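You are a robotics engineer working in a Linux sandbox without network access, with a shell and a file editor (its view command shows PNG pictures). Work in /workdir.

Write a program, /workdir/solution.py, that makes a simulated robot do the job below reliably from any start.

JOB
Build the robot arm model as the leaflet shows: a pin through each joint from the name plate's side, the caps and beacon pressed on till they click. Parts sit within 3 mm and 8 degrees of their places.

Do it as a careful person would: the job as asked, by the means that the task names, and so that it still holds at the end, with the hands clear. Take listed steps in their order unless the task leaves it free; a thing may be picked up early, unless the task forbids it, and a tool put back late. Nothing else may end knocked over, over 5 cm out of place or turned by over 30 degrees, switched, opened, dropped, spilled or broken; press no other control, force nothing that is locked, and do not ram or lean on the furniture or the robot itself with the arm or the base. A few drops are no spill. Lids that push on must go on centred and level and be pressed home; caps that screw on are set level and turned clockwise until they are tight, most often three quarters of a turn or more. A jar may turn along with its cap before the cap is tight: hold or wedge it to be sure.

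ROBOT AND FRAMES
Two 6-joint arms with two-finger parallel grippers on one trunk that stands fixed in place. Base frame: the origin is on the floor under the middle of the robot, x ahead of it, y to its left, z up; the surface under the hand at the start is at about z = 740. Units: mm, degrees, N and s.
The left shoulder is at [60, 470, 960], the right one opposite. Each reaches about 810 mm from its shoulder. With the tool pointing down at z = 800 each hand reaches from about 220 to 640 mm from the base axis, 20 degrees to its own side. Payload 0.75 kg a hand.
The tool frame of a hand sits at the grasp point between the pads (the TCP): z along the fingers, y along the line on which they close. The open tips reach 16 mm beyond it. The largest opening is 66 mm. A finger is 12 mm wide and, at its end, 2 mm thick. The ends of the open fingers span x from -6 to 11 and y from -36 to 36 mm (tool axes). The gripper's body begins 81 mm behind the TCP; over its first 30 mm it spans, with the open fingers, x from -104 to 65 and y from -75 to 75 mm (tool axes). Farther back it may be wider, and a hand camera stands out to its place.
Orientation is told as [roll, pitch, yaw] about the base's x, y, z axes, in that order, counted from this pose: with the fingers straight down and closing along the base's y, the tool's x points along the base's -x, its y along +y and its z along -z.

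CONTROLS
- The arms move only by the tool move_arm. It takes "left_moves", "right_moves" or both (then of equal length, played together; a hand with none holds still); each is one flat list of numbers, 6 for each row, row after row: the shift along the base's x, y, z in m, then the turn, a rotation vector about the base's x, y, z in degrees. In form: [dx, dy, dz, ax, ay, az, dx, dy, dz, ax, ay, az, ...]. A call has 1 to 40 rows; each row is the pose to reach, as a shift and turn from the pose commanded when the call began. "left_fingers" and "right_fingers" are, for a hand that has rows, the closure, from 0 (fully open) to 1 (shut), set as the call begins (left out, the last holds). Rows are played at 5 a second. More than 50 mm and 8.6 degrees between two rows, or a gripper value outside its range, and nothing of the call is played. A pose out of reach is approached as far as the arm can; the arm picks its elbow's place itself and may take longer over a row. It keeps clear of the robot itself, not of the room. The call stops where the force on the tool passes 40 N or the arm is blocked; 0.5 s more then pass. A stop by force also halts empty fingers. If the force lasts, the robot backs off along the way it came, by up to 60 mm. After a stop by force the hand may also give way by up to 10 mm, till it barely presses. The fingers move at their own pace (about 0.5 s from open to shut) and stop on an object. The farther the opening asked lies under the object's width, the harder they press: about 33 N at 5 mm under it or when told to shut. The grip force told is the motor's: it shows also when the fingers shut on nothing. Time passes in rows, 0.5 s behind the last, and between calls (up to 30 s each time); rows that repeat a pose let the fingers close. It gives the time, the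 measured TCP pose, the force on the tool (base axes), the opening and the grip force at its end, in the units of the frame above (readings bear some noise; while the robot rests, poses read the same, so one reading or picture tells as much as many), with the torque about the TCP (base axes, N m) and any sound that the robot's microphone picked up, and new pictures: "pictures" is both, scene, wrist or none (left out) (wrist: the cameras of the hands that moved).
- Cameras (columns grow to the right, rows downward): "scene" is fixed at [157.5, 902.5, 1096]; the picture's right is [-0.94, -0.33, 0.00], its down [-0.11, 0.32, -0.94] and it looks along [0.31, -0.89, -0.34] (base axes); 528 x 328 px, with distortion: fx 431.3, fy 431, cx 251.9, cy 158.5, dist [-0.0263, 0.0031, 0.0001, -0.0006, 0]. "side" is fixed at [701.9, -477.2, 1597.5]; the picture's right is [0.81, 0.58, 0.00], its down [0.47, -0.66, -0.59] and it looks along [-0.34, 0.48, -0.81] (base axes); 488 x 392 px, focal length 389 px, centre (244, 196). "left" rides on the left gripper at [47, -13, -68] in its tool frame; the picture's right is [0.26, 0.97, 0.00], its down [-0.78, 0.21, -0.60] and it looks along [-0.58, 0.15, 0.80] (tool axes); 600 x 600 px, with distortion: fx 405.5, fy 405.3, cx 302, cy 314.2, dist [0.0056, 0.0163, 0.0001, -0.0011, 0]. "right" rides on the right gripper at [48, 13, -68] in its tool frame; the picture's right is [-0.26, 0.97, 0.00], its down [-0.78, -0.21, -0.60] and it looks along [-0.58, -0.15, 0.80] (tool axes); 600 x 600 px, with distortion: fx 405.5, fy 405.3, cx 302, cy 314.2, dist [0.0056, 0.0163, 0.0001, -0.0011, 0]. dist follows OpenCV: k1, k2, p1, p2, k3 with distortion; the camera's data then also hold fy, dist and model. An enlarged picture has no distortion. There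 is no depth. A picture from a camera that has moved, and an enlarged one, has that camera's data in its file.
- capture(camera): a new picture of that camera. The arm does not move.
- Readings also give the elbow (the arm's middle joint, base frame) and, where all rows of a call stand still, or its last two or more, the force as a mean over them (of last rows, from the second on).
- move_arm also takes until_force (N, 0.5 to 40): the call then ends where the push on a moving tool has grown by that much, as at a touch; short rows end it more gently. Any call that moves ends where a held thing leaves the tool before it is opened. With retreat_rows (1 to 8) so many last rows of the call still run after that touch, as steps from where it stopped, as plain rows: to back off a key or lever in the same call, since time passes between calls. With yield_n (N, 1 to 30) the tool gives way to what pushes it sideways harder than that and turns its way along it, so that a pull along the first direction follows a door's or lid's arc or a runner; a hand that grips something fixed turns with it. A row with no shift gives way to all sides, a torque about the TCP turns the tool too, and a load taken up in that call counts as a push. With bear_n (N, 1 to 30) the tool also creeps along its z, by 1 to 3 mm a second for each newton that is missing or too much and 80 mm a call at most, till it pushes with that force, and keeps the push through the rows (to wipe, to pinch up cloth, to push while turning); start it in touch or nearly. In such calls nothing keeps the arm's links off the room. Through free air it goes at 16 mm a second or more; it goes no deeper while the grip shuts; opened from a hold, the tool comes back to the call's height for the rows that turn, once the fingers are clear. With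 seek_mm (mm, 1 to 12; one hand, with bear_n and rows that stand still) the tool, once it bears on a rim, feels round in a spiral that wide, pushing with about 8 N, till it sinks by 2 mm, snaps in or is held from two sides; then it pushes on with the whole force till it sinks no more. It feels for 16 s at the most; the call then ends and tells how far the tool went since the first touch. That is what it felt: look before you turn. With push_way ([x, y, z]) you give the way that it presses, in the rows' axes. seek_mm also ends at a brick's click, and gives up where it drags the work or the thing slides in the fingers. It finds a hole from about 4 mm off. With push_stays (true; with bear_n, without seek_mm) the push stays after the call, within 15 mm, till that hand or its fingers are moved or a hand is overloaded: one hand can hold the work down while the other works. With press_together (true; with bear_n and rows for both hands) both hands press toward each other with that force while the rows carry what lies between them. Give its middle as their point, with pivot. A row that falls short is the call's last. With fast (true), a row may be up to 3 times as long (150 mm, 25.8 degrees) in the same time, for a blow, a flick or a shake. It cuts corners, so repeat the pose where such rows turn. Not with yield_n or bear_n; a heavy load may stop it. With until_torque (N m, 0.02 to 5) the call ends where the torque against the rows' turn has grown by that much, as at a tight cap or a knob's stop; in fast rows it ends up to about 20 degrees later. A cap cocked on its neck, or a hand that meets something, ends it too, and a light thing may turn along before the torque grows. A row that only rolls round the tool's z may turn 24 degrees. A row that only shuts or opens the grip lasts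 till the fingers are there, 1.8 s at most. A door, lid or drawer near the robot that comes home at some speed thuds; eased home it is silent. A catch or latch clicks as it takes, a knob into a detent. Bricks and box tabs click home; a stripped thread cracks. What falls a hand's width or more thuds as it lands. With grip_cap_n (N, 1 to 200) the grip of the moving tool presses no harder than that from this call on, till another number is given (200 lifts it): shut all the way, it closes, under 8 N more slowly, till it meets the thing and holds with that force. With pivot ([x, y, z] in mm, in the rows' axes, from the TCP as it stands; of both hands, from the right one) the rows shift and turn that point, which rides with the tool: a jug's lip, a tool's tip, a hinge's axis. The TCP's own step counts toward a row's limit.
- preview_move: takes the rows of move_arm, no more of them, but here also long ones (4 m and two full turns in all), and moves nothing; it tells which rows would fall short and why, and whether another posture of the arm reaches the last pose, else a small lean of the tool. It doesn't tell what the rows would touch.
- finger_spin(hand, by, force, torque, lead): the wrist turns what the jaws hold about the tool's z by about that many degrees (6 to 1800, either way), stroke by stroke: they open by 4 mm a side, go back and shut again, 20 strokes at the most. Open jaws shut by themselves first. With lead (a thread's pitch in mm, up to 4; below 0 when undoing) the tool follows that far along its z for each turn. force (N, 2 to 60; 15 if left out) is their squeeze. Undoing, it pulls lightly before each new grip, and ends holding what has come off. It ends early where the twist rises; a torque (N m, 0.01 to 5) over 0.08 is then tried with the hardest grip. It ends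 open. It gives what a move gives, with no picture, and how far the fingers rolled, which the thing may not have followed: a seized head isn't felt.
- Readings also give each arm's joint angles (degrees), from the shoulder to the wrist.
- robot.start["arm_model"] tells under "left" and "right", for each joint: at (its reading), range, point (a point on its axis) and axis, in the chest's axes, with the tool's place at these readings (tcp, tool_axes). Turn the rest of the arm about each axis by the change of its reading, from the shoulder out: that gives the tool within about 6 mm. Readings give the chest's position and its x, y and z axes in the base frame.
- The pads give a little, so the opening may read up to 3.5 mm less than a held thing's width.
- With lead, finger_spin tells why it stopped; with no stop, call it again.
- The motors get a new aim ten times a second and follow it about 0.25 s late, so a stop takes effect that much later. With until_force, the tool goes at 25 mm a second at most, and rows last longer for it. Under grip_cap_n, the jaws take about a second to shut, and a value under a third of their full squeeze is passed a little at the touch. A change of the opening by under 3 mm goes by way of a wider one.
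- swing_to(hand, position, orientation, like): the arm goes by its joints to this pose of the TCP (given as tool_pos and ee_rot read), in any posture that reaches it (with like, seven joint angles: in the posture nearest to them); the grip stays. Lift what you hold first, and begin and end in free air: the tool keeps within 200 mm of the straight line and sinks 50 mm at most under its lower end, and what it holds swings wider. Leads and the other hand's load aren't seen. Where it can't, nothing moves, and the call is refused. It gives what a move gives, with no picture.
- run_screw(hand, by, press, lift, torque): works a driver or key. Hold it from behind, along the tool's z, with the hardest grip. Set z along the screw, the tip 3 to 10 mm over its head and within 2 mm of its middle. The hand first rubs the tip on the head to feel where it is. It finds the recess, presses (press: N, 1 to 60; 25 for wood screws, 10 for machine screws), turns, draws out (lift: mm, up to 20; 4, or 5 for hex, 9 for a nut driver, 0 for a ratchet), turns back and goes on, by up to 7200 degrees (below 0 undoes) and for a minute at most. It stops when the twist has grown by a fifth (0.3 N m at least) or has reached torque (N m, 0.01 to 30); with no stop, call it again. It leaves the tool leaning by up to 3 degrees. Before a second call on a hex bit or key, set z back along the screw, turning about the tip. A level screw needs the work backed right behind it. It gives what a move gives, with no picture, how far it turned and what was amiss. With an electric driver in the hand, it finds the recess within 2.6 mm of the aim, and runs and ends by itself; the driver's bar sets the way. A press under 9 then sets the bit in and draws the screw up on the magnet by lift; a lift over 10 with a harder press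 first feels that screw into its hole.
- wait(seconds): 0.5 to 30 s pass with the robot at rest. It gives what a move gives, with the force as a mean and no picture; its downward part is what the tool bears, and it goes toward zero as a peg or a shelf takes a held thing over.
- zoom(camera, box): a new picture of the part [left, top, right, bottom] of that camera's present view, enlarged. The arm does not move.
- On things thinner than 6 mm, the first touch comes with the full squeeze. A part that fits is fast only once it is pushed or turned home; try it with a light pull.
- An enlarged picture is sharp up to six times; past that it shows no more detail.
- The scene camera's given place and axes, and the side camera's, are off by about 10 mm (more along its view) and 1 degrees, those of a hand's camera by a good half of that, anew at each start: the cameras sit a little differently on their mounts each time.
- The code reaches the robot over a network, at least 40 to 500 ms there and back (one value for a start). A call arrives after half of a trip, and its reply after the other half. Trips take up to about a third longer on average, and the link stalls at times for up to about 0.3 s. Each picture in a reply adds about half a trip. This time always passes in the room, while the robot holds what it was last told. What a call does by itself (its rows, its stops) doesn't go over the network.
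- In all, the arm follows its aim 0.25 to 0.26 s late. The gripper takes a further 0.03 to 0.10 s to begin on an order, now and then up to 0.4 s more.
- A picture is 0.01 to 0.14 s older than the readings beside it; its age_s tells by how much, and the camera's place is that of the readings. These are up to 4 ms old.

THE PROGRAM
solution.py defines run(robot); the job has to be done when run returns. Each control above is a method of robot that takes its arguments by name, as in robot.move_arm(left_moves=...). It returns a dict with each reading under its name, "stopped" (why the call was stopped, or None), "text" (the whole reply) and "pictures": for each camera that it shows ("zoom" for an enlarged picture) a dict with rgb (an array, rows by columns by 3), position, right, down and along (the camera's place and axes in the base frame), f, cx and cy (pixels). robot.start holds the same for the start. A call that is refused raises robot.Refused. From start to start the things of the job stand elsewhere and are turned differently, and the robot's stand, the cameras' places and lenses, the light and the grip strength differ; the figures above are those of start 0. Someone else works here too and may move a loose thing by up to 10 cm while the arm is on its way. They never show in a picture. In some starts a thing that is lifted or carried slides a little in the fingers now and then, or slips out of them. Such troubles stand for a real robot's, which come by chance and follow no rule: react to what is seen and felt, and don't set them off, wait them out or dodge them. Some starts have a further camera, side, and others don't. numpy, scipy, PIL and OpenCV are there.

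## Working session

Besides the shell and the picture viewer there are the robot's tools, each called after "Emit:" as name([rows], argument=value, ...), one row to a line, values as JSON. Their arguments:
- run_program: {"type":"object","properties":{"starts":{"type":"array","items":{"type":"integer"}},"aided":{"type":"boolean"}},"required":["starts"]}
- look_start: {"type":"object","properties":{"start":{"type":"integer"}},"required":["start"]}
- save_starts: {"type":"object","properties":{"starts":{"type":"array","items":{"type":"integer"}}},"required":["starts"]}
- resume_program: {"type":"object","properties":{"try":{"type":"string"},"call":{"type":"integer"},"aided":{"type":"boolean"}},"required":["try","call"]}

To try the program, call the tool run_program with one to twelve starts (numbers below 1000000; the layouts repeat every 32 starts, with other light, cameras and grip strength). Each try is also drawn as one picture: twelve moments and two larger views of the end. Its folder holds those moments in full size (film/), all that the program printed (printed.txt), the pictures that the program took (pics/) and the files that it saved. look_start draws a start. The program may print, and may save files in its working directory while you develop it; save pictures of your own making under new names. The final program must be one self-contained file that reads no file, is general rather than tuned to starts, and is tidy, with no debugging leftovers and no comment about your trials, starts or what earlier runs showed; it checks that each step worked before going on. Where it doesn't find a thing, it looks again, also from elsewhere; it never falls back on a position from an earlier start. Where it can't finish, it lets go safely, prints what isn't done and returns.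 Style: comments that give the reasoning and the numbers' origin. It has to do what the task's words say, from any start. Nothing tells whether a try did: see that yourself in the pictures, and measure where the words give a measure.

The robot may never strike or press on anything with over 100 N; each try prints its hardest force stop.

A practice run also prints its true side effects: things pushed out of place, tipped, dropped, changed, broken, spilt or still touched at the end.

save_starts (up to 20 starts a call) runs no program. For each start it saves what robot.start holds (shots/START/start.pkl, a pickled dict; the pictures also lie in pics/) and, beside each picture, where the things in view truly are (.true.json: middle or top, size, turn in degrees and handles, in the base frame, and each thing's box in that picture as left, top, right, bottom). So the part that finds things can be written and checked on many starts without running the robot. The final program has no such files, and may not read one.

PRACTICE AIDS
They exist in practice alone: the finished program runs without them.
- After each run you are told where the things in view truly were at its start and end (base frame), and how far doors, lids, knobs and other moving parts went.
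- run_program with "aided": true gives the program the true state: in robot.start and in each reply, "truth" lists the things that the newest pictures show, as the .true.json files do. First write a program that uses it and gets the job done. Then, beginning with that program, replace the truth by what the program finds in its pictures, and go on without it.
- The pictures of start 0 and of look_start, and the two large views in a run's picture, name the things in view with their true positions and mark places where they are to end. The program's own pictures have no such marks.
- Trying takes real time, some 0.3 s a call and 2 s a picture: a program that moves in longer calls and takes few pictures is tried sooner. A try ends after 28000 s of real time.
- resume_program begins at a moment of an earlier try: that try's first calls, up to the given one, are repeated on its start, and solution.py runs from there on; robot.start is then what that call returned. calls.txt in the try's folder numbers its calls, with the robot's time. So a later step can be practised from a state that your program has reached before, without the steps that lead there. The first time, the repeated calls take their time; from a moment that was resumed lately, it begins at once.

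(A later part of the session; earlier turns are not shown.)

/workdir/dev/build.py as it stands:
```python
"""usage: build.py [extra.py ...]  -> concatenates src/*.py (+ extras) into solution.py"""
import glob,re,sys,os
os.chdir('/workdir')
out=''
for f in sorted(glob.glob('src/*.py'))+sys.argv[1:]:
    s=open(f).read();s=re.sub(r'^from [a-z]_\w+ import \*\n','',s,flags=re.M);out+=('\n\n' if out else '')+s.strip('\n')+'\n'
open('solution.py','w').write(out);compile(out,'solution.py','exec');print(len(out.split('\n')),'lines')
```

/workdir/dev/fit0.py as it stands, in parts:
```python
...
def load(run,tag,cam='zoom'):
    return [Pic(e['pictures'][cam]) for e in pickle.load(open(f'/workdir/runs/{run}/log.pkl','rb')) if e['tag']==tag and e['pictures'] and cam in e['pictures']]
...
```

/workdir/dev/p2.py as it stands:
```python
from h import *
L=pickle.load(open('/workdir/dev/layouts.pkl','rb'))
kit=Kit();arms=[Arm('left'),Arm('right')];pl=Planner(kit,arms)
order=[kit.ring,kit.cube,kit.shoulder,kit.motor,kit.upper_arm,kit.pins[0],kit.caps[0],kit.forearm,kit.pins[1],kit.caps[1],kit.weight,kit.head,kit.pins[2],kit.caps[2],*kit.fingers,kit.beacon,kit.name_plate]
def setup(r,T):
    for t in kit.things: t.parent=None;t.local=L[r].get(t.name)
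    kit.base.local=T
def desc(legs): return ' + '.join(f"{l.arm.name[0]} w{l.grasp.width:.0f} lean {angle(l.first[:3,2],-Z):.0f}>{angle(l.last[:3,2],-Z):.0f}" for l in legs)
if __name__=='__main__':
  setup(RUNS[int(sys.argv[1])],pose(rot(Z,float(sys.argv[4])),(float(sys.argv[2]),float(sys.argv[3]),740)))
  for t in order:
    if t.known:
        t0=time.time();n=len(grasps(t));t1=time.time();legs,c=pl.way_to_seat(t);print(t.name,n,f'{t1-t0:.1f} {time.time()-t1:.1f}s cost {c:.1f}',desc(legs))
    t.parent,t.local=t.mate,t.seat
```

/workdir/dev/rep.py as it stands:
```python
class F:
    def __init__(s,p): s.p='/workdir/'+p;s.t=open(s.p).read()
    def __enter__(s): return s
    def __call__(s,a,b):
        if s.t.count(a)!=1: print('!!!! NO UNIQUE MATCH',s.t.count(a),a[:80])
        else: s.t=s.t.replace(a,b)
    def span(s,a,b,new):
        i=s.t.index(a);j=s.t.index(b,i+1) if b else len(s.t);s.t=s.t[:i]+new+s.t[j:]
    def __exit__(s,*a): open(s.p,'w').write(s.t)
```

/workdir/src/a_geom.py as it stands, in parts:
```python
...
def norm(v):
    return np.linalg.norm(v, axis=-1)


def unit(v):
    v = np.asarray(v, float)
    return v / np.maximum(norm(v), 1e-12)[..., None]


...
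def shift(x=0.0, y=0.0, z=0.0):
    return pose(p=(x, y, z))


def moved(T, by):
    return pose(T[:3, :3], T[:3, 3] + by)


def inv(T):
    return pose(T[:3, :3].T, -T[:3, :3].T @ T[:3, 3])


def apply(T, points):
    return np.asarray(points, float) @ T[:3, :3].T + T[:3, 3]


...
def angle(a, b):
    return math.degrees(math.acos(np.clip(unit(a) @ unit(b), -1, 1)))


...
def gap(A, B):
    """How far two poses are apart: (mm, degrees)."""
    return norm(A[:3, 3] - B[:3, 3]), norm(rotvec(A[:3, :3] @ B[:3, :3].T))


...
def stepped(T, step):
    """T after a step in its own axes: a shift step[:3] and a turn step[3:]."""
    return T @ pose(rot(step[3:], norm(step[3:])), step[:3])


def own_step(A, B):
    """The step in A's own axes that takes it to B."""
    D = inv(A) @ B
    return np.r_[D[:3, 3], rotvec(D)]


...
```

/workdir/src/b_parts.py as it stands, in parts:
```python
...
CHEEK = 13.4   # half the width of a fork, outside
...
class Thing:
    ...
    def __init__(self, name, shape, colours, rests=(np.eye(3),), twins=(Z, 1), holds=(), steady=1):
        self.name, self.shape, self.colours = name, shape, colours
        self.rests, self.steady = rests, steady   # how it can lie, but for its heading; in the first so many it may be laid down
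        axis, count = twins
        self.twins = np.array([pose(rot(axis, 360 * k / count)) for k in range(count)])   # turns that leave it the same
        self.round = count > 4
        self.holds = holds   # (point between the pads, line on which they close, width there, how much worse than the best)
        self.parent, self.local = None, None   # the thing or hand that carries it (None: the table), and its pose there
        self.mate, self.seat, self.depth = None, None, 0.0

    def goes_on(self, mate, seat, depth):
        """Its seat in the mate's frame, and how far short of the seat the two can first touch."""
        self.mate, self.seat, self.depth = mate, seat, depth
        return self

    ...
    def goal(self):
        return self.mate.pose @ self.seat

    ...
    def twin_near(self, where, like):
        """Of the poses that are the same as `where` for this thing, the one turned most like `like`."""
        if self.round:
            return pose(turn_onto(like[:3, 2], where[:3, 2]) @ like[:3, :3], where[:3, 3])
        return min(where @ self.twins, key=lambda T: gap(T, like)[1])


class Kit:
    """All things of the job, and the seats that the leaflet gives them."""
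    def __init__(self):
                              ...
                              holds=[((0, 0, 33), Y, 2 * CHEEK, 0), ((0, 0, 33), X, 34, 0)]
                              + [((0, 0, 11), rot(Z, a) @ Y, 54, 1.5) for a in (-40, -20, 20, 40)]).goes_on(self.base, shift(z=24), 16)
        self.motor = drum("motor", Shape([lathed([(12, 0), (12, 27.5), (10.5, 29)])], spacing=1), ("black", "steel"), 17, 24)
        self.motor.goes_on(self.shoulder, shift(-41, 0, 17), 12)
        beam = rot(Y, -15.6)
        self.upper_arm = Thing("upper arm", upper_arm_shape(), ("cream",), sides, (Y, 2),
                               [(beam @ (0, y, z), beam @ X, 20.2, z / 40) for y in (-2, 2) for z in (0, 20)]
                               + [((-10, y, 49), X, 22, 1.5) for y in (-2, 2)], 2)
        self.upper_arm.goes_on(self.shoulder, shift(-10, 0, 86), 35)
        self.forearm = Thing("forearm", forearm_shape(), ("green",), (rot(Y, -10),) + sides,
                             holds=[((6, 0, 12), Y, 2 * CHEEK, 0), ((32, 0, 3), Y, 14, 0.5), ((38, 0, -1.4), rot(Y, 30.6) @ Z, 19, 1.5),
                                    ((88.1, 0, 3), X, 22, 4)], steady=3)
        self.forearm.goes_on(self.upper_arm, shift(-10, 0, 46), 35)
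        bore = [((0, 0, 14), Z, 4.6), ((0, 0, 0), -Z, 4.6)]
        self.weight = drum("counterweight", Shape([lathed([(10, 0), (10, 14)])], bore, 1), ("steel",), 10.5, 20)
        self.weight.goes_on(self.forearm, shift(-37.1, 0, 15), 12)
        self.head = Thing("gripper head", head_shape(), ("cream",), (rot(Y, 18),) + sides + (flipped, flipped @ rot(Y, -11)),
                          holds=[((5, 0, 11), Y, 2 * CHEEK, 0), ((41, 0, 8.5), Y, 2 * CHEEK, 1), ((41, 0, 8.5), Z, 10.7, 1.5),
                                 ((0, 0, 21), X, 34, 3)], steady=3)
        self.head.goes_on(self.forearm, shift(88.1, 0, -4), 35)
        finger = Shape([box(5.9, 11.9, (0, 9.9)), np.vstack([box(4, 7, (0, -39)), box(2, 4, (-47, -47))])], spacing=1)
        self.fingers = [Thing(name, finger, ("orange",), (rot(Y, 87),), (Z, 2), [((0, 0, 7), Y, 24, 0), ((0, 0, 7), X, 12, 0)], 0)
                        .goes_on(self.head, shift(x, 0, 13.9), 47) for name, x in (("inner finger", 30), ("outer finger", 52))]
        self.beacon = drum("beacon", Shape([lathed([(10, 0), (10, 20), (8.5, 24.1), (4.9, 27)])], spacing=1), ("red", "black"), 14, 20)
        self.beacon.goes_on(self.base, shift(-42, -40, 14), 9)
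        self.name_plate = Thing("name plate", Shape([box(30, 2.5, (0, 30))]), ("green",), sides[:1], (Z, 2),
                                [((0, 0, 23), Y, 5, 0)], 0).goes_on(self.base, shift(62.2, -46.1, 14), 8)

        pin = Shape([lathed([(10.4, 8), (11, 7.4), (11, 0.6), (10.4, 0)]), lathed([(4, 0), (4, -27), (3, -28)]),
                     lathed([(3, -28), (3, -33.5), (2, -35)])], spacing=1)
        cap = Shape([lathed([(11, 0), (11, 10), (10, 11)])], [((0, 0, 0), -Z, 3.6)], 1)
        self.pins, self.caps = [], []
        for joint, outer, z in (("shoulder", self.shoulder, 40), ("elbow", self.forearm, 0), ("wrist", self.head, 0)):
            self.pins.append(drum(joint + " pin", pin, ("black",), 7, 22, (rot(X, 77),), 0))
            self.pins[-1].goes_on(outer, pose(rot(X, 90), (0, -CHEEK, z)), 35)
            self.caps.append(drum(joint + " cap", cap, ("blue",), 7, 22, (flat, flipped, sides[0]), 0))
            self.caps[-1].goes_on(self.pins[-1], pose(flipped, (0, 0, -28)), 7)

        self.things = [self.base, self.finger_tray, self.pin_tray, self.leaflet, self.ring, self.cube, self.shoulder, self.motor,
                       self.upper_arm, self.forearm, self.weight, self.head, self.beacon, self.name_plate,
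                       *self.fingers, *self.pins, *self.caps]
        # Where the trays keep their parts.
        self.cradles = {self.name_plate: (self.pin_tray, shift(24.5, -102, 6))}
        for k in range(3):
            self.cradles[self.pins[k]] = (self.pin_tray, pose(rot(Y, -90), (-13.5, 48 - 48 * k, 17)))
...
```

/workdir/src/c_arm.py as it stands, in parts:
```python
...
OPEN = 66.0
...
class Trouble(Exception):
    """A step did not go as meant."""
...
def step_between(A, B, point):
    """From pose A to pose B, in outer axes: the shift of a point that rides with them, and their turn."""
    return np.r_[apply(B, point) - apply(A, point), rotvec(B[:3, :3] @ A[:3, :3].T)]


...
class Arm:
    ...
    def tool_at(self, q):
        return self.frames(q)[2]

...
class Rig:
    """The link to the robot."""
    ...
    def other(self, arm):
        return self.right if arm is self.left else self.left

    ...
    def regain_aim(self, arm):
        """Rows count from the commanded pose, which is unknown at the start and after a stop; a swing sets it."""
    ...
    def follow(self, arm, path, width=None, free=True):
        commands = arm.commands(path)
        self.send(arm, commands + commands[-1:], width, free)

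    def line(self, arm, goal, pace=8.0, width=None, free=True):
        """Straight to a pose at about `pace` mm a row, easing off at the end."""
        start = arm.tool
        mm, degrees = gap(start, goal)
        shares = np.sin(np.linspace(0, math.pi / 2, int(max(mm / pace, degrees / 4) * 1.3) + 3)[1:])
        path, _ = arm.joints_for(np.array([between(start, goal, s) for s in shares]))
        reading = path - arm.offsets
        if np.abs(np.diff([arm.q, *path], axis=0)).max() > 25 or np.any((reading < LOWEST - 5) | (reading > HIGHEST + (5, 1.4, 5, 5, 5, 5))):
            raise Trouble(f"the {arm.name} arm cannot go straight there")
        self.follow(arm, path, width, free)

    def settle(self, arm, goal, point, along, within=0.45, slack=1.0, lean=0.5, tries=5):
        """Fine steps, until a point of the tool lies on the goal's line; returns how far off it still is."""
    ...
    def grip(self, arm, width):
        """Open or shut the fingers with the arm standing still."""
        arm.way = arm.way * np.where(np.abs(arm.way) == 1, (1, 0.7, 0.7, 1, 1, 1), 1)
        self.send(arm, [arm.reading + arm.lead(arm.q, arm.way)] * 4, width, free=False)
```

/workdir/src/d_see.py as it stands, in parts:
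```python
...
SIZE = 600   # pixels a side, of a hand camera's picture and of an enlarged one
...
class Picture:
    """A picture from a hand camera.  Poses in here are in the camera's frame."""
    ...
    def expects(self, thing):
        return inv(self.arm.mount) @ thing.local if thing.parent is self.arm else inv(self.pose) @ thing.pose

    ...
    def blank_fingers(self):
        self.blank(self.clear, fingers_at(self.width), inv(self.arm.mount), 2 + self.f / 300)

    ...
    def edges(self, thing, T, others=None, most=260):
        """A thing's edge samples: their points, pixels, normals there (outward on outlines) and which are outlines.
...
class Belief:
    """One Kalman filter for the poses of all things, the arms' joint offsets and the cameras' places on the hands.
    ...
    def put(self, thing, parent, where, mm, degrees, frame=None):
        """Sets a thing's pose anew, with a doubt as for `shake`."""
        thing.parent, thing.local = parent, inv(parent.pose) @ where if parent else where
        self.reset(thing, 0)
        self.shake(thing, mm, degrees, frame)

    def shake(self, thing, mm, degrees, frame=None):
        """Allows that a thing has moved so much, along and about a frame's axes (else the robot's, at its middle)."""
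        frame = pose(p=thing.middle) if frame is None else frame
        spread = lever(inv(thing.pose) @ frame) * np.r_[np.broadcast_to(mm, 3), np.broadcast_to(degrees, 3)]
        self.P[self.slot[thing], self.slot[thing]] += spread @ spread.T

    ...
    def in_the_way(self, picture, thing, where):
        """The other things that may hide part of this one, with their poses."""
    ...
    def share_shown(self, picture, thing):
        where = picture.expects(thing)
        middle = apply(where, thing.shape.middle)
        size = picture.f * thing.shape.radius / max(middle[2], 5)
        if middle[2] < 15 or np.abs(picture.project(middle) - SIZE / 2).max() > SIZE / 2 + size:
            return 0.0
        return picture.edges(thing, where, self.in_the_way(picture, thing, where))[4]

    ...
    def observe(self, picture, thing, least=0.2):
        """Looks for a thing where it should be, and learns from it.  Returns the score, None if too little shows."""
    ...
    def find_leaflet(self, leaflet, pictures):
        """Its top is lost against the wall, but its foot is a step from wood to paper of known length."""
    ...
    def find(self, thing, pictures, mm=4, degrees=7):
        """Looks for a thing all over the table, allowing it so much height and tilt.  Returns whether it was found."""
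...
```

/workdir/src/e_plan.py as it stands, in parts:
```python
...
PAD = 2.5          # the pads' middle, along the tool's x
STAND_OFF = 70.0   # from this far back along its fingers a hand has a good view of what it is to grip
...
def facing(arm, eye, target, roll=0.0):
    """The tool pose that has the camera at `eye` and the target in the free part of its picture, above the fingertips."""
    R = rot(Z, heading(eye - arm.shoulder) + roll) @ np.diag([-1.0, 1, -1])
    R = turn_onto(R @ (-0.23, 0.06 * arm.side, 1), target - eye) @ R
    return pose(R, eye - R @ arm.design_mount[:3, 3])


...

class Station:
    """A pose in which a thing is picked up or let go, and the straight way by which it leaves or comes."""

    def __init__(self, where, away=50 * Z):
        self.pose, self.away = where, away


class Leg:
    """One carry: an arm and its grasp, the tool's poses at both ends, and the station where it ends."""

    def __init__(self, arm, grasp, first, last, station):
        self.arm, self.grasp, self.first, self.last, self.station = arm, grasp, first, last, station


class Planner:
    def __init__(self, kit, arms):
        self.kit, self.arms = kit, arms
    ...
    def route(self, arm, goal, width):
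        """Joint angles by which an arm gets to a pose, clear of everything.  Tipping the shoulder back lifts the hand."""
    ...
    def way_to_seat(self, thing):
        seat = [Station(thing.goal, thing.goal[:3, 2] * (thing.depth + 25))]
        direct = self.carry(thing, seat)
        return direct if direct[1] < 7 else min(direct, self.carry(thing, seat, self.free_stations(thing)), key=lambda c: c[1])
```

```bash
cd /workdir; df -h . | tail -1; du -sh runs shots; python - <<'E'
import pickle,json
L=pickle.load(open('runs/019_start27/log.pkl','rb'))
for t in L[0]['truth'][:5]: print(t)
print(len(L[0]['truth']))
E
tail -45 runs/018_start1/solution.py; head -8 runs/018_start1/calls.txt | cut -c1-300
```

```text
/dev/vda        252G  2.3G   79G   3% /
714M	runs
144M	shots
{'name': 'model base', 'centre': [495.0, -6.0, 760.0], 'size': [194.0, 100.0, 40.0], 'yaw': -163.0, 'tilt': 0, 'foot_top_z': [740.0, 780.0]}
{'name': 'pale green base ring', 'centre': [478.0, 461.0, 745.0], 'size': [58.0, 58.0, 10.0], 'yaw': 94.0, 'tilt': 0, 'foot_top_z': [740.0, 750.0]}
{'name': 'green shoulder', 'centre': [756.0, 291.0, 769.0], 'size': [82.0, 54.0, 57.0], 'yaw': 90.0, 'tilt': 0, 'foot_top_z': [740.0, 797.0]}
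{'name': 'model motor', 'centre': [635.0, -225.0, 754.0], 'size': [24.0, 24.0, 29.0], 'yaw': -96.0, 'tilt': 0, 'foot_top_z': [740.0, 769.0]}
{'name': 'cream upper arm', 'centre': [290.0, 263.0, 747.0], 'size': [42.0, 14.0, 128.0], 'yaw': 23.0, 'tilt': 90, 'foot_top_z': [740.0, 754.0]}
16
        if np.abs(np.diff([arm.q, *path], axis=0)).max() > 25 or np.any((reading < LOWEST - 5) | (reading > HIGHEST + (5, 1.4, 5, 5, 5, 5))):
            raise Trouble(f"the {arm.name} arm cannot go straight there")
        self.follow(arm, path, width, free)

    def settle(self, arm, goal, point, along, within=0.45, slack=1.0, lean=0.5, tries=5):
        """Fine steps, until a point of the tool lies on the goal's line; returns how far off it still is."""
        for attempt in range(tries + 1):
            miss = step_between(arm.tool, goal, point)
            aside = norm(np.cross(miss[:3], along))
            if attempt == tries or (aside < within + 0.06 * attempt and abs(miss[:3] @ along) < 1.5 * slack
                                    and norm(miss[3:]) < 2.5 * lean):
                return aside
            self.send(arm, arm.fine_commands(goal, point, along, slack, lean))

    def grip(self, arm, width):
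        """Open or shut the fingers with the arm standing still."""
        arm.way = arm.way * np.where(np.abs(arm.way) == 1, (1, 0.7, 0.7, 1, 1, 1), 1)
        self.send(arm, [arm.reading + arm.lead(arm.q, arm.way)] * 4, width, free=False)


def facing(arm, eye, target, roll=0.0):
    look = unit(np.asarray(target, float) - eye)
    R = rot(Z, heading(eye - arm.shoulder) + roll) @ np.diag([-1.0, 1, -1])
    R = turn_onto(R @ (-0.23, 0.06 * arm.side, 1), look) @ R
    return pose(R, eye - R @ arm.design_mount[:3, 3])
SURVEY = [((330, 130, 1140), (450, -20, 740), 20), ((250, 70, 1090), (450, -20, 740), 75), ((440, 190, 1090), (450, -20, 740), -40),
          ((300, 120, 1170), (740, 0, 850), 50), ((430, 190, 1140), (620, 110, 740), 35), ((460, 330, 1140), (620, 330, 740), 15),
          ((400, 260, 1160), (450, 240, 740), -60), ((280, 350, 1170), (330, 350, 740), 30), ((260, 130, 1160), (310, 80, 740), 60)]


import pickle
def run(robot):
    rig=Rig(robot);L=[]
    for a in rig.arms: rig.regain_aim(a)
    D=np.diag([-1.,1,-1])
    def go(a,T):
        q=a.joints_for(T)[0];rig.follow(a,np.linspace(a.q,q,4)[1:])
    for a in rig.arms: go(a,pose(D,(280,450*a.side,1080)))
    for a in rig.arms:
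        m=np.array([1,a.side,1])
        for e,t,r in SURVEY:
            go(a,facing(a,e*m,t*m,r*a.side));r=robot.zoom(camera=a.name,box=[0,0,600,600]);p=r['pictures']['zoom']
            L.append(dict(arm=a.name,reading=a.reading,width=a.width,shot={**p,'rgb':cv2.imencode('.png',p['rgb'])[1]},truth=r.get('truth')))
        go(a,pose(D,(280,450*a.side,1080)))
    pickle.dump(L,open('log.pkl','wb'))
1 1.0 s swing_to
2 2.2 s swing_to
3 5.3 s move_arm
4 7.8 s move_arm
5 10.8 s move_arm
6 11.3 s zoom
7 13.8 s move_arm
8 14.3 s zoom
```

```bash
cd /workdir/dev; python - <<'E'
from rep import F
with F('src/b_parts.py') as r:
    r('''        self.mate, self.seat, self.depth = None, None, 0.0

    def goes_on(self, mate, seat, depth):
        """Its seat in the mate's frame, and how far short of the seat the two can first touch."""
        self.mate, self.seat, self.depth = mate, seat, depth
''','''        self.mate = self.seat = self.depth = self.tip = None

    def goes_on(self, mate, seat, depth, tip=(0, 0, 0)):
        """Its seat in the mate's frame, how far short of the seat the two can first touch, and its own point that does."""
        self.mate, self.seat, self.depth, self.tip = mate, seat, depth, np.array(tip)
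''')
    r("shift(-10, 0, 86), 35)","shift(-10, 0, 86), 35, (10, 0, -64))")
    r("shift(-10, 0, 46), 35)","shift(-10, 0, 46), 35, (0, 0, -17))")
    r("shift(88.1, 0, -4), 35)","shift(88.1, 0, -4), 35, (0, 0, -17))")
    r("shift(x, 0, 13.9), 47)","shift(x, 0, 13.9), 47, (0, 0, -47))")
    r("(0, -CHEEK, z)), 35)","(0, -CHEEK, z)), 35, (0, 0, -35))")
    r('''            self.caps[-1].goes_on(''','''            self.caps[-1].holds.append(((0, 0, 9), Y, 22, 1))
            self.caps[-1].goes_on(''')
with F('src/e_plan.py') as r:
    r.span('class Station:','class Leg:','''class Station:
    """A pose, on the table or on a mate, in which a thing is picked up or let go, and the straight way by which it leaves or comes."""

    def __init__(self, local, away=50 * Z, mate=None):
        self.local, self.local_away, self.mate = local, away, mate

    @property
    def pose(self):
        return self.mate.pose @ self.local if self.mate else self.local

    @property
    def away(self):
        return self.mate.pose[:3, :3] @ self.local_away if self.mate else self.local_away


''')
    r("seat = [Station(thing.goal, thing.goal[:3, 2] * (thing.depth + 25))]","seat = [Station(thing.seat, thing.seat[:3, 2] * (thing.depth + 25), thing.mate)]")
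with F('src/c_arm.py') as r:
    r('''    def line(self, arm''','''    def travel(self, arm, corners, width=None):
        """At full pace through a series of joint angles, easing in and out."""
        first, last = corners[1] - corners[0], corners[-2] - corners[-1]
        eased = [corners[-1] + last * min(share, share * 12 / (norm(last) + 1e-6)) for share in (0.4, 0.2, 0.07, 0)]
        self.follow(arm, [corners[0] + first * min(0.2, 2 / (norm(first) + 1e-6)), *corners[1:-1], *eased], width)

    def line(self, arm''')
E
cat > ../src/f_job.py <<'E'
from e_plan import *


# ----------------------------------------------------------------------------
# The job.
# ----------------------------------------------------------------------------

# Views of the left hand (eye, target, roll) that cover its half of the table twice over; mirrored for the right.
SURVEY = [((280, 130, 1170), (380, 20, 740), 50), ((260, 130, 1160), (310, 80, 740), 60), ((250, 70, 1090), (400, -20, 740), 85),
          ((300, 120, 1170), (640, 0, 790), 50), ((420, 190, 1110), (420, 0, 740), -40), ((400, 260, 1160), (450, 260, 740), -60),
          ((440, 300, 1140), (600, 330, 740), 15), ((330, 230, 1170), (430, 220, 740), 40), ((280, 350, 1170), (330, 350, 740), 30)]


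class Job:
    def __init__(self, robot):
        self.rig, self.kit = Rig(robot), Kit()
        self.belief, self.planner = Belief(self.kit, self.rig.arms), Planner(self.kit, self.rig.arms)
        self.parked = set()

    def say(self, *words):#DEV
        pass#DEV

    # Getting about

    def park(self, arm):
        if arm not in self.parked:
            aside = pose(np.diag([-1.0, 1, -1]), (280, 450 * arm.side, 1080))
            self.rig.travel(arm, self.planner.route(arm, aside, arm.width))
            self.parked.add(arm)

    def go(self, arm, goal, width=None):
        """Takes a hand to a pose, with the other one out of its way."""
        self.park(self.rig.other(arm))
        self.parked.discard(arm)
        self.rig.travel(arm, self.planner.route(arm, goal, max(arm.width, width or 0)), width)

    # Looking

    def picture(self, arm):
        first = arm.white is None
        picture = Picture(arm, self.rig.robot.zoom(camera=arm.name, box=[0, 0, SIZE, SIZE])["pictures"]["zoom"])
        if first:
            self.belief.observe(picture, arm.jaws)
        picture.blank_fingers()
        return picture

    def look(self, arm, *wanted):
        """Learns from all that a new picture shows, the largest things first.  Returns whether the wanted ones were seen."""
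        picture = self.picture(arm)
        things = sorted((t for t in self.kit.things if t.known and t is not self.kit.leaflet), key=lambda t: -t.shape.radius)
        scores = {t: self.belief.observe(picture, t, 0.12 if t in wanted else 0.3) for t in things
                  if t in wanted or norm(t.middle - picture.pose[:3, 3]) < 330}
        self.last = picture, scores#DEV
        return all((scores[t] or 0) > Belief.SURE for t in wanted)

    def survey(self):
        pictures = []
        for arm in self.rig.arms:
            mirror = np.array([1, arm.side, 1])
            for eye, target, roll in SURVEY:
                self.go(arm, facing(arm, eye * mirror, target * mirror, roll * arm.side), OPEN)
                pictures.append(self.picture(arm))
        return pictures

    def take_stock(self):
        kit, belief = self.kit, self.belief
        for arm in self.rig.arms:
            self.rig.regain_aim(arm)
        pictures = self.survey()
        if not any(belief.find(kit.base, [picture], 15, 5) for picture in pictures):
            raise Trouble("the base is not to be seen")
        for picture in pictures:
            belief.observe(picture, kit.base, 0.4)
        belief.find_leaflet(kit.leaflet, pictures)
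        for thing in (kit.finger_tray, kit.pin_tray, *kit.cradles, kit.shoulder, kit.forearm, kit.upper_arm, kit.head,
                      kit.ring, kit.cube, kit.beacon, kit.motor, kit.weight):
            if thing in kit.cradles:
                tray, cradle = kit.cradles[thing]
                belief.put(thing, tray, tray.pose @ cradle, 1, 2)
            else:
                belief.find(thing, pictures)
            for picture in pictures if thing.known else ():
                belief.observe(picture, thing, 0.4)

    # Handling

    def take_hold(self, thing, leg):
        arm, grasp, rig = leg.arm, leg.grasp, self.rig

        def tool(back):
            return thing.twin_near(thing.pose, leg.first @ inv(grasp.tool)) @ grasp.tool @ shift(z=-back)

        self.go(arm, tool(STAND_OFF), grasp.opening)
        for back, pace in ((26, 12), (0, 6)):
            self.belief.shake(thing, (1.5, 1.5, 0.5), (1, 1, 2))
            if not self.look(arm, thing):
                raise Trouble(f"the {thing.name} is not where it was")
            rig.line(arm, tool(back), pace)
        self.look(arm, thing)
        rig.settle(arm, tool(0), np.array([PAD, 0, 10]), arm.tool[:3, 2], 0.8, 0.8, 1, 3)
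        slip = own_step(arm.tool, tool(0))
        self.say("grip", thing.name, slip)#DEV
        local = stepped(np.eye(4), slip * (1, 0, 1, 0, 1, 0)) @ inv(tool(0)) @ thing.pose   # the pads centre and square it
        rig.grip(arm, 0)
        if not -4 < arm.width - grasp.width < 2.5:
            raise Trouble(f"the fingers shut to {arm.width:.0f} mm on the {thing.name}")
        self.belief.put(thing, arm, arm.tool @ local, (0.6, 0.25, 0.6), (0.7, 1.5, 0.7), arm.tool @ shift(PAD, 0, 10))
        arm.held = thing

    def let_go(self, arm, opening, onto):
        thing, arm.held = arm.held, None
        self.belief.put(thing, onto, thing.pose, 2, 3)
        self.rig.grip(arm, opening)
        self.rig.line(arm, arm.tool @ shift(z=-STAND_OFF), 10)

    def place(self, thing, leg):
        arm, station, rig, mate = leg.arm, leg.station, self.rig, leg.station.mate
        wanted, depth = ([thing, mate], thing.depth) if mate else ([thing], 0)

        def tool(short):
            return moved(thing.twin_near(station.pose, leg.last @ thing.local) @ inv(thing.local), unit(station.away) * short)

        def gate(short):
            return apply(inv(tool(short)) @ station.pose, thing.tip + depth * Z)

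        def check(short, mm, degrees):
            self.belief.shake(thing, (mm, 0.1, mm), (0.2, degrees, 0.2), arm.tool @ shift(PAD, 0, 10))
            for link in mate.chain if mate else ():
                self.belief.shake(link, *((0.1, 0.3) if link.parent else ((mm, mm, 0), (0, 0, degrees / 3))))
            seen = self.look(arm, *wanted)
            miss = step_between(arm.tool, tool(short), gate(short))
            self.say("at", short, seen, station.pose[:3, :3].T @ miss[:3], miss[3:], arm.force)#DEV
            if not seen:
                raise Trouble(f"the {thing.name} or its place is not to be seen")
            return norm(np.cross(miss[:3], unit(station.away)))

        self.go(arm, tool(norm(station.away)))
        check(norm(station.away), 0.8, 2)
        rig.line(arm, tool(depth + 5), 6)
        for attempt in range(4):
            if check(depth + 5, 0.2, 0.5) < 0.5 + 0.15 * attempt:
                break
            rig.settle(arm, tool(depth + 5), gate(depth + 5), unit(station.away), tries=2)
        for short in np.arange(depth - 5, 6, -13):
            rig.line(arm, tool(short), 3, free=False)
            check(short, 0.4, 1)
        rig.line(arm, tool(0.5), 3, free=False)
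        check(0.5, 0.4, 1)
        self.let_go(arm, leg.grasp.opening, mate)
        self.belief.put(thing, mate, thing.twin_near(station.pose, thing.pose), 2, 3)
        seen = self.look(arm, thing)
        self.say("seat", thing.name, seen, own_step(thing.twin_near(station.pose, thing.pose), thing.pose))#DEV
        if mate:
            self.belief.put(thing, mate, thing.twin_near(station.pose, thing.pose), 0.3, 1.2, station.pose @ shift(*thing.tip) @ shift(z=depth / 2))

    def fit(self, thing):
        while thing.parent is not thing.mate:
            legs, cost = self.planner.way_to_seat(thing)
            self.say("plan", thing.name, cost, [(l.arm.name, l.grasp.width, round(angle(l.first[:3, 2], -Z)), round(angle(l.last[:3, 2], -Z))) for l in legs])#DEV
            if not legs:
                raise Trouble(f"no hand can bring the {thing.name} to its seat")
            self.take_hold(thing, legs[0])
            self.rig.line(legs[0].arm, moved(legs[0].arm.tool, 55 * Z), 8)
            self.place(thing, legs[0])
E
cat > wrap.py <<'E'
import pickle, time, os, traceback
np.set_printoptions(precision=1, suppress=True, linewidth=200)
class Proxy:
    def __init__(s, robot, n=0): s.r, s.n, s.t, s.truth, s.start, s.Refused, s.log = robot, n, 0, None, robot.start, robot.Refused, open('replies.txt', 'w')
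    def __getattr__(s, name):
        f = getattr(s.r, name)
        def call(**k):
            s.n += 1
            r = f(**k); s.t = r.get('t') or s.t; s.truth = r.get('truth') or s.truth; s.reply = r
            print(s.n, name, {a: (b if np.isscalar(b) else len(b) // 6) for a, b in k.items()}, ' | '.join(l for l in r['text'].split('\n') if not l.startswith(('chest', 'left_elbow', 'right_elbow', 'truth')))[:1100] if name != 'zoom' else '', file=s.log, flush=True)
            return r
        return call
ARMF = 'mount told_mount offsets usual white aim way trim'.split()
class Dev(Job):
    def __init__(s, robot):
        s.px = Proxy(robot); s.out = open('log.txt', 'w'); os.makedirs('ov', exist_ok=True); os.makedirs('ck', exist_ok=True)
        if RESUME:
            S = pickle.load(open(RESUME, 'rb')); s.px.start = {**robot.start, 'pictures': S['shots']}
        Job.__init__(s, s.px)
        if RESUME: s.load(S); s.px.n = S['n']
    def say(s, *w): print(f'{s.px.n} {s.px.t:.0f}s', *[round(x, 1) if isinstance(x, (float, np.floating)) else x for x in w], file=s.out, flush=True)
    def state(s):
        A = s.rig.arms
        return dict(n=s.px.n, P=s.belief.P.copy(), things={t.name: (t.parent and t.parent.name, t.local) for t in s.kit.things + [a.jaws for a in A]},
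                    arms={a.name: ({f: getattr(a, f) for f in ARMF}, a.held and a.held.name, s.belief.posture[a], a in s.parked, a.reading, a.width) for a in A},
                    shots={k: {**v, 'rgb': None} for k, v in s.px.start['pictures'].items()}, extra={k: [t.name for t in getattr(s, k)] for k in ('done',) if hasattr(s, k)})
    def load(s, S):
        N = {t.name: t for t in s.kit.things + list(s.rig.arms) + [a.jaws for a in s.rig.arms]}; s.belief.P = S['P']
        for n, (p, l) in S['things'].items(): N[n].parent, N[n].local = N.get(p), l
        for n, (f, h, q, pk, rd, w) in S['arms'].items():
            a = N[n]; a.__dict__.update(f); a.held = N.get(h); s.belief.posture[a] = q
            if pk: s.parked.add(a)
        for k, v in S['extra'].items(): setattr(s, k, [N[n] for n in v])
    def save(s, tag):
        pickle.dump(s.state(), open(f'ck/{s.px.n}.pkl', 'wb')); s.say('CHECKPOINT', tag, f'cpu {time.process_time():.0f}')
    def picture(s, arm):
        S = s.state(); p = Job.picture(s, arm); shot = s.px.reply['pictures']['zoom']
        S['P'] = S['P'].astype(np.float32); S.update(arm=arm.name, shot={**shot, 'rgb': None}, truth=s.px.truth)
        pickle.dump(S, open(f'ov/{s.px.n}.pkl', 'wb'))
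        return p
    def look(s, arm, *wanted):
        r = Job.look(s, arm, *wanted); p, sc = s.last
        s.say('   look', arm.name[0], ' '.join(f"{'*' * (t in wanted)}{''.join(w[:3] for w in t.name.split())}:{v and round(v * 100)}" for t, v in sc.items() if v is not None or t in wanted))
        s.draw(p, sc)
        return r
    def draw(s, p, things):
        im = p.rgb.copy()
        for t in things:
            if t.known and s.belief.share_shown(p, t) > 0:
                T = p.expects(t)
                u, v = np.round(p.edges(t, T, s.belief.in_the_way(p, t, T), 400)[1]).astype(int).T
                im[v, u] = im[v + 1, u] = im[v, u + 1] = (255, 0, 255)
        cv2.imwrite(f'ov/{s.px.n}.jpg', im[..., ::-1], [1, 92])
def run(robot):
    job = Dev(robot)
    try: script(job)
    except Exception:
        job.say(traceback.format_exc()[-1500:]); print(traceback.format_exc()[-200:])
    job.save('end')
E
cat > s1.py <<'E'
RESUME = None
def script(job):
    k = job.kit
    job.take_stock(); job.say([t.name for t in k.things if not t.known])
    for t in (k.ring, k.cube, k.shoulder, k.motor, k.upper_arm, k.pins[0]):
        job.save(t.name); job.fit(t)
E
cd ..; python dev/build.py dev/wrap.py dev/s1.py; cd dev; python p2.py 0 302 -53 58
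```

```text
1598 lines
ring 108 0.2 0.9s cost 1.4 l w58 lean 9>10
cube 216 0.0 0.1s cost 1.1 r w22 lean 11>10
shoulder 910 0.9 0.0s cost 0.5 r w34 lean 20>20
motor 108 0.0 0.5s cost 0.5 r w24 lean 1>0
upper arm 794 0.4 1.4s cost 6.7 l w22 lean 10>80
shoulder pin 108 0.0 1.1s cost 2.4 r w22 lean 19>20
shoulder cap 216 0.0 0.9s cost 1.8 r w22 lean 19>20
forearm 437 0.6 0.3s cost 3.9 l w27 lean 20>20 + l w27 lean 10>20
elbow pin 108 0.0 1.1s cost 3.2 r w22 lean 20>20
elbow cap 216 0.1 1.5s cost 2.5 r w22 lean 19>20
counterweight 108 0.0 0.1s cost 4.2 l w20 lean 40>40
gripper head 602 0.7 0.0s cost 0.6 l w27 lean 18>0
wrist pin 108 0.1 1.3s cost 4.2 r w22 lean 20>25
wrist cap 216 0.1 1.6s cost 2.9 r w22 lean 8>18
inner finger 432 0.1 0.7s cost 1.5 l w24 lean 9>10
outer finger 432 0.1 0.8s cost 1.5 l w24 lean 10>10
beacon 108 0.0 3.6s cost 2.2 r w20 lean 40>40
name plate 216 0.1 0.6s cost inf 
```

Emit:
run_program(starts=[1], aided=true)

```text
start 1: the program ran to its end; ended at 3 s after 3 calls; force stops 0; side effects: none; picture: runs/020_start1/film.png
truly, at the start (base frame, mm): model base middle [331.0, -27.0, 760.0], turned 57.0 degrees; pale green base ring middle [267.0, 161.0, 745.0], turned 71.0 degrees; green shoulder middle [493.0, -9.0, 769.0], turned 179.0 degrees; model motor middle [539.0, -343.0, 754.0], turned 82.0 degrees; cream upper arm middle [421.0, 286.0, 753.0], turned -109.0 degrees; green forearm middle [614.0, 206.0, 761.0], turned -86.0 degrees; steel counterweight middle [621.0, 57.0, 747.0], turned 124.0 degrees; cream gripper head middle [426.0, 438.0, 753.0], turned 127.0 degrees; orange finger middle [465.0, 144.0, 774.0], turned -91.0 degrees; orange finger middle [518.0, 143.0, 774.0], turned -91.0 degrees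; black joint pin middle [384.0, -211.0, 757.0], turned -88.0 degrees; black joint pin middle [386.0, -259.0, 757.0], turned -88.0 degrees; black joint pin middle [388.0, -307.0, 757.0], turned -88.0 degrees; yellow cube middle [544.0, -118.0, 751.0], turned 131.0 degrees; green name plate middle [415.0, -360.0, 761.0], turned 2.0 degrees; blue pin cap middle [441.0, -208.0, 757.0], turned -88.0 degrees
truly, at the end (base frame, mm): model base middle [331.0, -27.0, 760.0], turned 57.0 degrees; pale green base ring middle [267.0, 161.0, 745.0], turned 71.0 degrees; green shoulder middle [493.0, -9.0, 769.0], turned 179.0 degrees; model motor middle [539.0, -343.0, 754.0], turned 82.0 degrees; cream upper arm middle [421.0, 286.0, 753.0], turned -109.0 degrees; green forearm middle [614.0, 206.0, 761.0], turned -86.0 degrees; steel counterweight middle [621.0, 57.0, 747.0], turned 124.0 degrees; cream gripper head middle [426.0, 438.0, 753.0], turned 127.0 degrees; orange finger middle [465.0, 144.0, 774.0], turned -91.0 degrees; orange finger middle [518.0, 143.0, 774.0], turned -91.0 degrees; black joint pin middle [384.0, -211.0, 757.0], turned -88.0 degrees; black joint pin middle [386.0, -259.0, 757.0], turned -88.0 degrees; black joint pin middle [388.0, -307.0, 757.0], turned -88.0 degrees; yellow cube middle [544.0, -118.0, 751.0], turned 131.0 degrees; green name plate middle [415.0, -360.0, 761.0], turned 2.0 degrees; blue pin cap middle [441.0, -208.0, 757.0], turned -88.0 degrees
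           ~~~~~~~~~~~~^^
Refused: row 2 steps farther than a row can; nothing moved
```

```bash
cd /workdir/dev; python - <<'E'
from rep import F
with F('src/c_arm.py') as r:
    r('''            mm, degrees = gap(arm.tool_at(aims[-1]), arm.tool_at(command))
            aims += list(np.linspace(aims[-1], command, int(max(mm / 48, degrees / 8.3)) + 2)[1:])
''','''            tools = arm.tool_at(np.linspace(aims[-1], command, 9))
            mm, degrees = 8 * np.max([gap(A, B) for A, B in zip(tools, tools[1:])], axis=0)
            aims += list(np.linspace(aims[-1], command, int(max(mm / 46, degrees / 8)) + 2)[1:])
''')
E
cd ..; python dev/build.py dev/wrap.py dev/s1.py
```

```text
1599 lines
```

Emit:
run_program(starts=[1], aided=true)

```text
start 1: the program ran to its end; ended at 309 s after 158 calls; force stops 0; side effects: arm upper is still touched; picture: runs/021_start1/film.png
truly, at the start (base frame, mm): model base middle [331.0, -27.0, 760.0], turned 57.0 degrees; pale green base ring middle [267.0, 161.0, 745.0], turned 71.0 degrees; green shoulder middle [493.0, -9.0, 769.0], turned 179.0 degrees; model motor middle [539.0, -343.0, 754.0], turned 82.0 degrees; cream upper arm middle [421.0, 286.0, 753.0], turned -109.0 degrees; green forearm middle [614.0, 206.0, 761.0], turned -86.0 degrees; steel counterweight middle [621.0, 57.0, 747.0], turned 124.0 degrees; cream gripper head middle [426.0, 438.0, 753.0], turned 127.0 degrees; orange finger middle [465.0, 144.0, 774.0], turned -91.0 degrees; orange finger middle [518.0, 143.0, 774.0], turned -91.0 degrees; black joint pin middle [384.0, -211.0, 757.0], turned -88.0 degrees; black joint pin middle [386.0, -259.0, 757.0], turned -88.0 degrees; black joint pin middle [388.0, -307.0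, 757.0], turned -88.0 degrees; yellow cube middle [544.0, -118.0, 751.0], turned 131.0 degrees; green name plate middle [415.0, -360.0, 761.0], turned 2.0 degrees; blue pin cap middle [441.0, -208.0, 757.0], turned -88.0 degrees
truly, at the end (base frame, mm): model base middle [331.0, -27.0, 760.0], turned 57.0 degrees; pale green base ring middle [305.0, -53.0, 759.0], turned 59.0 degrees; green shoulder middle [298.0, -64.0, 793.0], turned 57.0 degrees; model motor middle [283.0, -87.0, 795.0], turned 143.0 degrees; cream upper arm middle [296.0, -60.0, 906.0], turned -125.0 degrees; green forearm middle [614.0, 206.0, 761.0], turned -86.0 degrees; steel counterweight middle [621.0, 57.0, 747.0], turned 124.0 degrees; cream gripper head middle [426.0, 438.0, 753.0], turned 127.0 degrees; orange finger middle [465.0, 144.0, 774.0], turned -91.0 degrees; orange finger middle [518.0, 143.0, 774.0], turned -91.0 degrees; black joint pin middle [384.0, -211.0, 757.0], turned -88.0 degrees; black joint pin middle [386.0, -259.0, 757.0], turned -88.0 degrees; black joint pin middle [388.0, -307.0, 757.0], turned -88.0 degrees; yellow cube middle [364.0, 40.0, 765.0], turned 148.0 degrees; green name plate middle [415.0, -360.0, 761.0], turned 2.0 degrees; blue pin cap middle [441.0, -208.0, 757.0], turned -88.0 degrees
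^^^^^^^^^^^^^^^^^^^^^^
  File "solution.py", line 1499, in check
    raise Trouble(f"the {thing.name} or its place is not to be seen")
<run_path>.Trouble: the upper arm or its place is not to be seen
```

```bash
cd /workdir/runs/021_start1; cut -c1-150 log.txt | grep -v "^  File\|^    " | head -130; ls pics | tail -3; ls ov | tail -3
```

```text
40 72s []
40 72s CHECKPOINT ring cpu 14
40 72s plan ring 1.4 [('left', 58, 9, 10)]
43 93s    look l upparm:71 *rin:69
45 96s    look l *rin:66
47 99s    look l *rin:62
49 103s grip ring [0.3 0.4 0.3 0.4 0.3 0. ]
53 112s    look l *bas:64 *rin:76
53 112s at 51.0 True [-2.3  1.   2.9] [ 0.1  0.  -0.2] [-5.5  9.9  0.3]
55 114s    look l *bas:69 *rin:72
55 114s at 31 True [-1.1 -1.1  0.7] [-0.1 -0.1  0.2] [0.4 1.  2.3]
58 118s    look l *bas:64 *rin:71
58 118s at 31 True [-0.2 -0.5  0. ] [ 0.1 -0.   0.2] [ 1.  -2.8  2.2]
60 121s    look l *bas:64 *rin:70
60 121s at 21 True [ 1.2  1.6 -0.3] [ 0.6 -0.   0.4] [-2.1  4.3  2.9]
62 125s    look l *bas:65 *rin:80
62 125s at 8 True [ 0.3 -0.7  2. ] [-0.   0.3  0.3] [-1.2  1.3  2.2]
64 127s    look l *bas:65 *rin:79
64 127s at 0.5 True [ 0.2 -0.2  0.5] [ 0.   0.1 -0.2] [-4.2  8.3  1.9]
67 133s    look l bas:59 sho:90 *rin:85
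67 133s seat ring True [ 0.3 -1.   1.1 -1.5 -0.7 -0. ]
67 133s CHECKPOINT cube cpu 16
67 133s plan cube 1.1 [('right', 22, 11, 10)]
70 144s    look r sho:72 *cub:76
72 147s    look r *cub:75
74 150s    look r *cub:59
77 156s grip cube [ 0.1  0.3 -0.6  0.5 -0.7 -0.1]
81 164s    look r fintra:60 *bas:68 sho:86 innfin:70 *cub:78
81 164s at 31.0 True [ 1.1 -0.1  0.6] [ 0.3  0.1 -1. ] [-5.5 -9.6  0.1]
83 168s    look r fintra:59 *bas:66 sho:88 innfin:67 *cub:78
83 168s at 11 True [ 1.8 -0.4  2.4] [ 0.1 -0.5  0.1] [0.  1.3 1.4]
86 172s    look r fintra:60 *bas:70 sho:90 innfin:62 *cub:84
86 172s at 11 True [-0.1 -1.3 -0.3] [ 0.1 -0.2 -0.5] [-4.8 -8.  -0.2]
89 175s    look r fintra:59 *bas:68 sho:90 innfin:68 *cub:80
89 175s at 11 True [-0.6 -0.5 -2.4] [ 0.4 -0.2 -0.2] [-1.1 -1.8  0.1]
92 179s    look r fintra:60 *bas:71 sho:90 innfin:70 *cub:82
92 179s at 11 True [-0.7 -0.5 -0.8] [ 0.4 -0.3 -0.1] [2.  2.6 0.5]
94 182s    look r *bas:65 innfin:61 *cub:80
94 182s at 0.5 True [-1.1  0.5 -1.8] [ 0.2 -0.   0.2] [1.8 2.  3.1]
97 188s    look r fintra:68 bas:63 sho:74 innfin:72 outfin:69 *cub:94
97 188s seat cube True [-0.5  0.3  0.3 -0.2 -0.5  0.1]
97 188s CHECKPOINT shoulder cpu 18
97 188s plan shoulder 0.5 [('right', 34, 20, 20)]
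99 193s    look r *sho:72 innfin:72 outfin:64 cou:48
101 196s    look r *sho:69 innfin:71 outfin:67 cou:33
103 199s    look r fintra:50 for:67 *sho:65 innfin:60 outfin:57
104 202s grip shoulder [ 0.2  0.6  0.1 -0.3 -0.3  0.1]
108 212s    look r *bas:67 *sho:67 rin:73
108 212s at 41.0 True [-0.  -3.1 -0.3] [-0.6 -0.3 -0.2] [ 2.5  8.  -2.5]
110 215s    look r *bas:69 *sho:65 rin:68
110 215s at 21 True [ 0.5 -0.5  1.4] [-0.   0.   0.1] [-0.1 -0.1  2.2]
113 219s    look r *bas:67 *sho:66 rin:70
113 219s at 21 True [-1.3  0.5 -0.4] [-0.2  0.2  0.1] [-2.7 -5.2  0.4]
116 223s    look r *bas:69 *sho:67 rin:67
116 223s at 21 True [-0.2 -0.8  0.6] [ 0.2 -0.4 -0.2] [-0.9 -2.4 -0.3]
119 227s    look r *bas:71 *sho:65 rin:74
119 227s at 21 True [-0.1 -0.1  0.3] [ 0.2 -0.3  0.4] [-3.  -4.9 -0.9]
121 230s    look r *bas:66 *sho:66 rin:62 shocap:90
121 230s at 11 True [ 0.3 -0.9  0.1] [ 0.2 -0.1 -0. ] [0.7 1.2 1.7]
123 233s    look r *bas:61 *sho:58 shocap:79
123 233s at 0.5 True [ 0.1 -0.9 -0.9] [-0.1 -0.2 -0.2] [-1.5  0.8  2.6]
126 239s    look r bas:62 *sho:67 shopin:76 cub:84
126 239s seat shoulder True [ 0.2  0.1  0.2  0.5  0.2 -0. ]
126 239s CHECKPOINT motor cpu 21
126 239s plan motor 0.5 [('right', 24, 1, 0)]
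128 244s    look r *mot:48 bea:70
130 247s    look r *mot:51 bea:69
132 251s    look r *mot:45 bea:64
134 255s grip motor [-0.1 -0.5 -1.   0.  -0.2 -0.2]
138 264s    look r bas:51 *sho:76 cub:82 *mot:67
138 264s at 37.0 True [ 0.9 -0.3  0. ] [ 0.1  0.5 -0.7] [-1.4 -2.5  1.5]
140 267s    look r bas:52 *sho:78 cub:80 *mot:63
140 267s at 17 True [-0.2  0.2 -2.1] [0.  0.3 0. ] [0.5 1.9 2.9]
142 270s    look r bas:50 *sho:71 cub:84 *mot:49
142 270s at 7 True [ 0.1  0.  -0.5] [-0.2  0.2  0.1] [0.4 2.1 2.6]
144 273s    look r bas:50 *sho:72 cub:85 *mot:50
144 273s at 0.5 True [ 0.   0.5 -0.9] [-0.3  0.5  0.1] [0.6 0.8 1.8]
147 279s    look r bas:56 sho:69 cub:75 *mot:56
147 279s seat motor True [-0.6 -0.1 -1.8  1.3  2.  -0. ]
147 279s CHECKPOINT upper arm cpu 23
147 279s plan upper arm 6.1 [('left', 22, 10, 80)]
150 290s    look l fintra:62 for:84 *upparm:78
152 293s    look l for:86 *upparm:82
154 296s    look l *upparm:80
154 296s grip upper arm [ 0.1 -0.1 -0.4  0.7 -0.2  0.1]
158 308s    look l *upparm:60 *sho:None
158 308s at 60.0 False [ 2.  -3.2  3.9] [ 0.2 -0.8  0.6] [1.4 0.2 1.3]
158 308s Traceback (most recent call last):
<run_path>.Trouble: the upper arm or its place is not to be seen

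158 308s CHECKPOINT end cpu 25
186_zoom.png
191_zoom.json
191_zoom.png
97.pkl
99.jpg
99.pkl
```

```bash
cd /workdir; cat dev/mont.py; cd runs/021_start1/ov; python ../../../dev/mont.py -c 3 -s 520 -o /workdir/pics/l1.png 86.jpg 116.jpg 130.jpg 142.jpg 147.jpg 158.jpg
```

```text
import sys
from PIL import Image, ImageDraw
def mont(files,out,cols=3,rot=False,size=None,label=True):
    ims=[Image.open(f).convert('RGB') for f in files]
    if rot: ims=[i.rotate(180) for i in ims]
    if size: ims=[i.resize((size,int(size*i.height/i.width)),Image.LANCZOS) for i in ims]
    w=max(i.width for i in ims);h=max(i.height for i in ims)
    W=Image.new('RGB',(w*min(cols,len(ims)),h*((len(ims)+cols-1)//cols)))
    for k,i in enumerate(ims):
        if label: ImageDraw.Draw(i).text((3,3),files[k].split('/')[-1],fill=(255,0,255))
        W.paste(i,(w*(k%cols),h*(k//cols)))
    W.save(out)
if __name__=='__main__':
    import argparse
    a=argparse.ArgumentParser();a.add_argument('files',nargs='+');a.add_argument('-o',default='/workdir/pics/m.png');a.add_argument('-c',type=int,default=3);a.add_argument('-r',action='store_true');a.add_argument('-s',type=int)
    a=a.parse_args();mont(a.files,a.o,a.c,a.r,a.s)
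```

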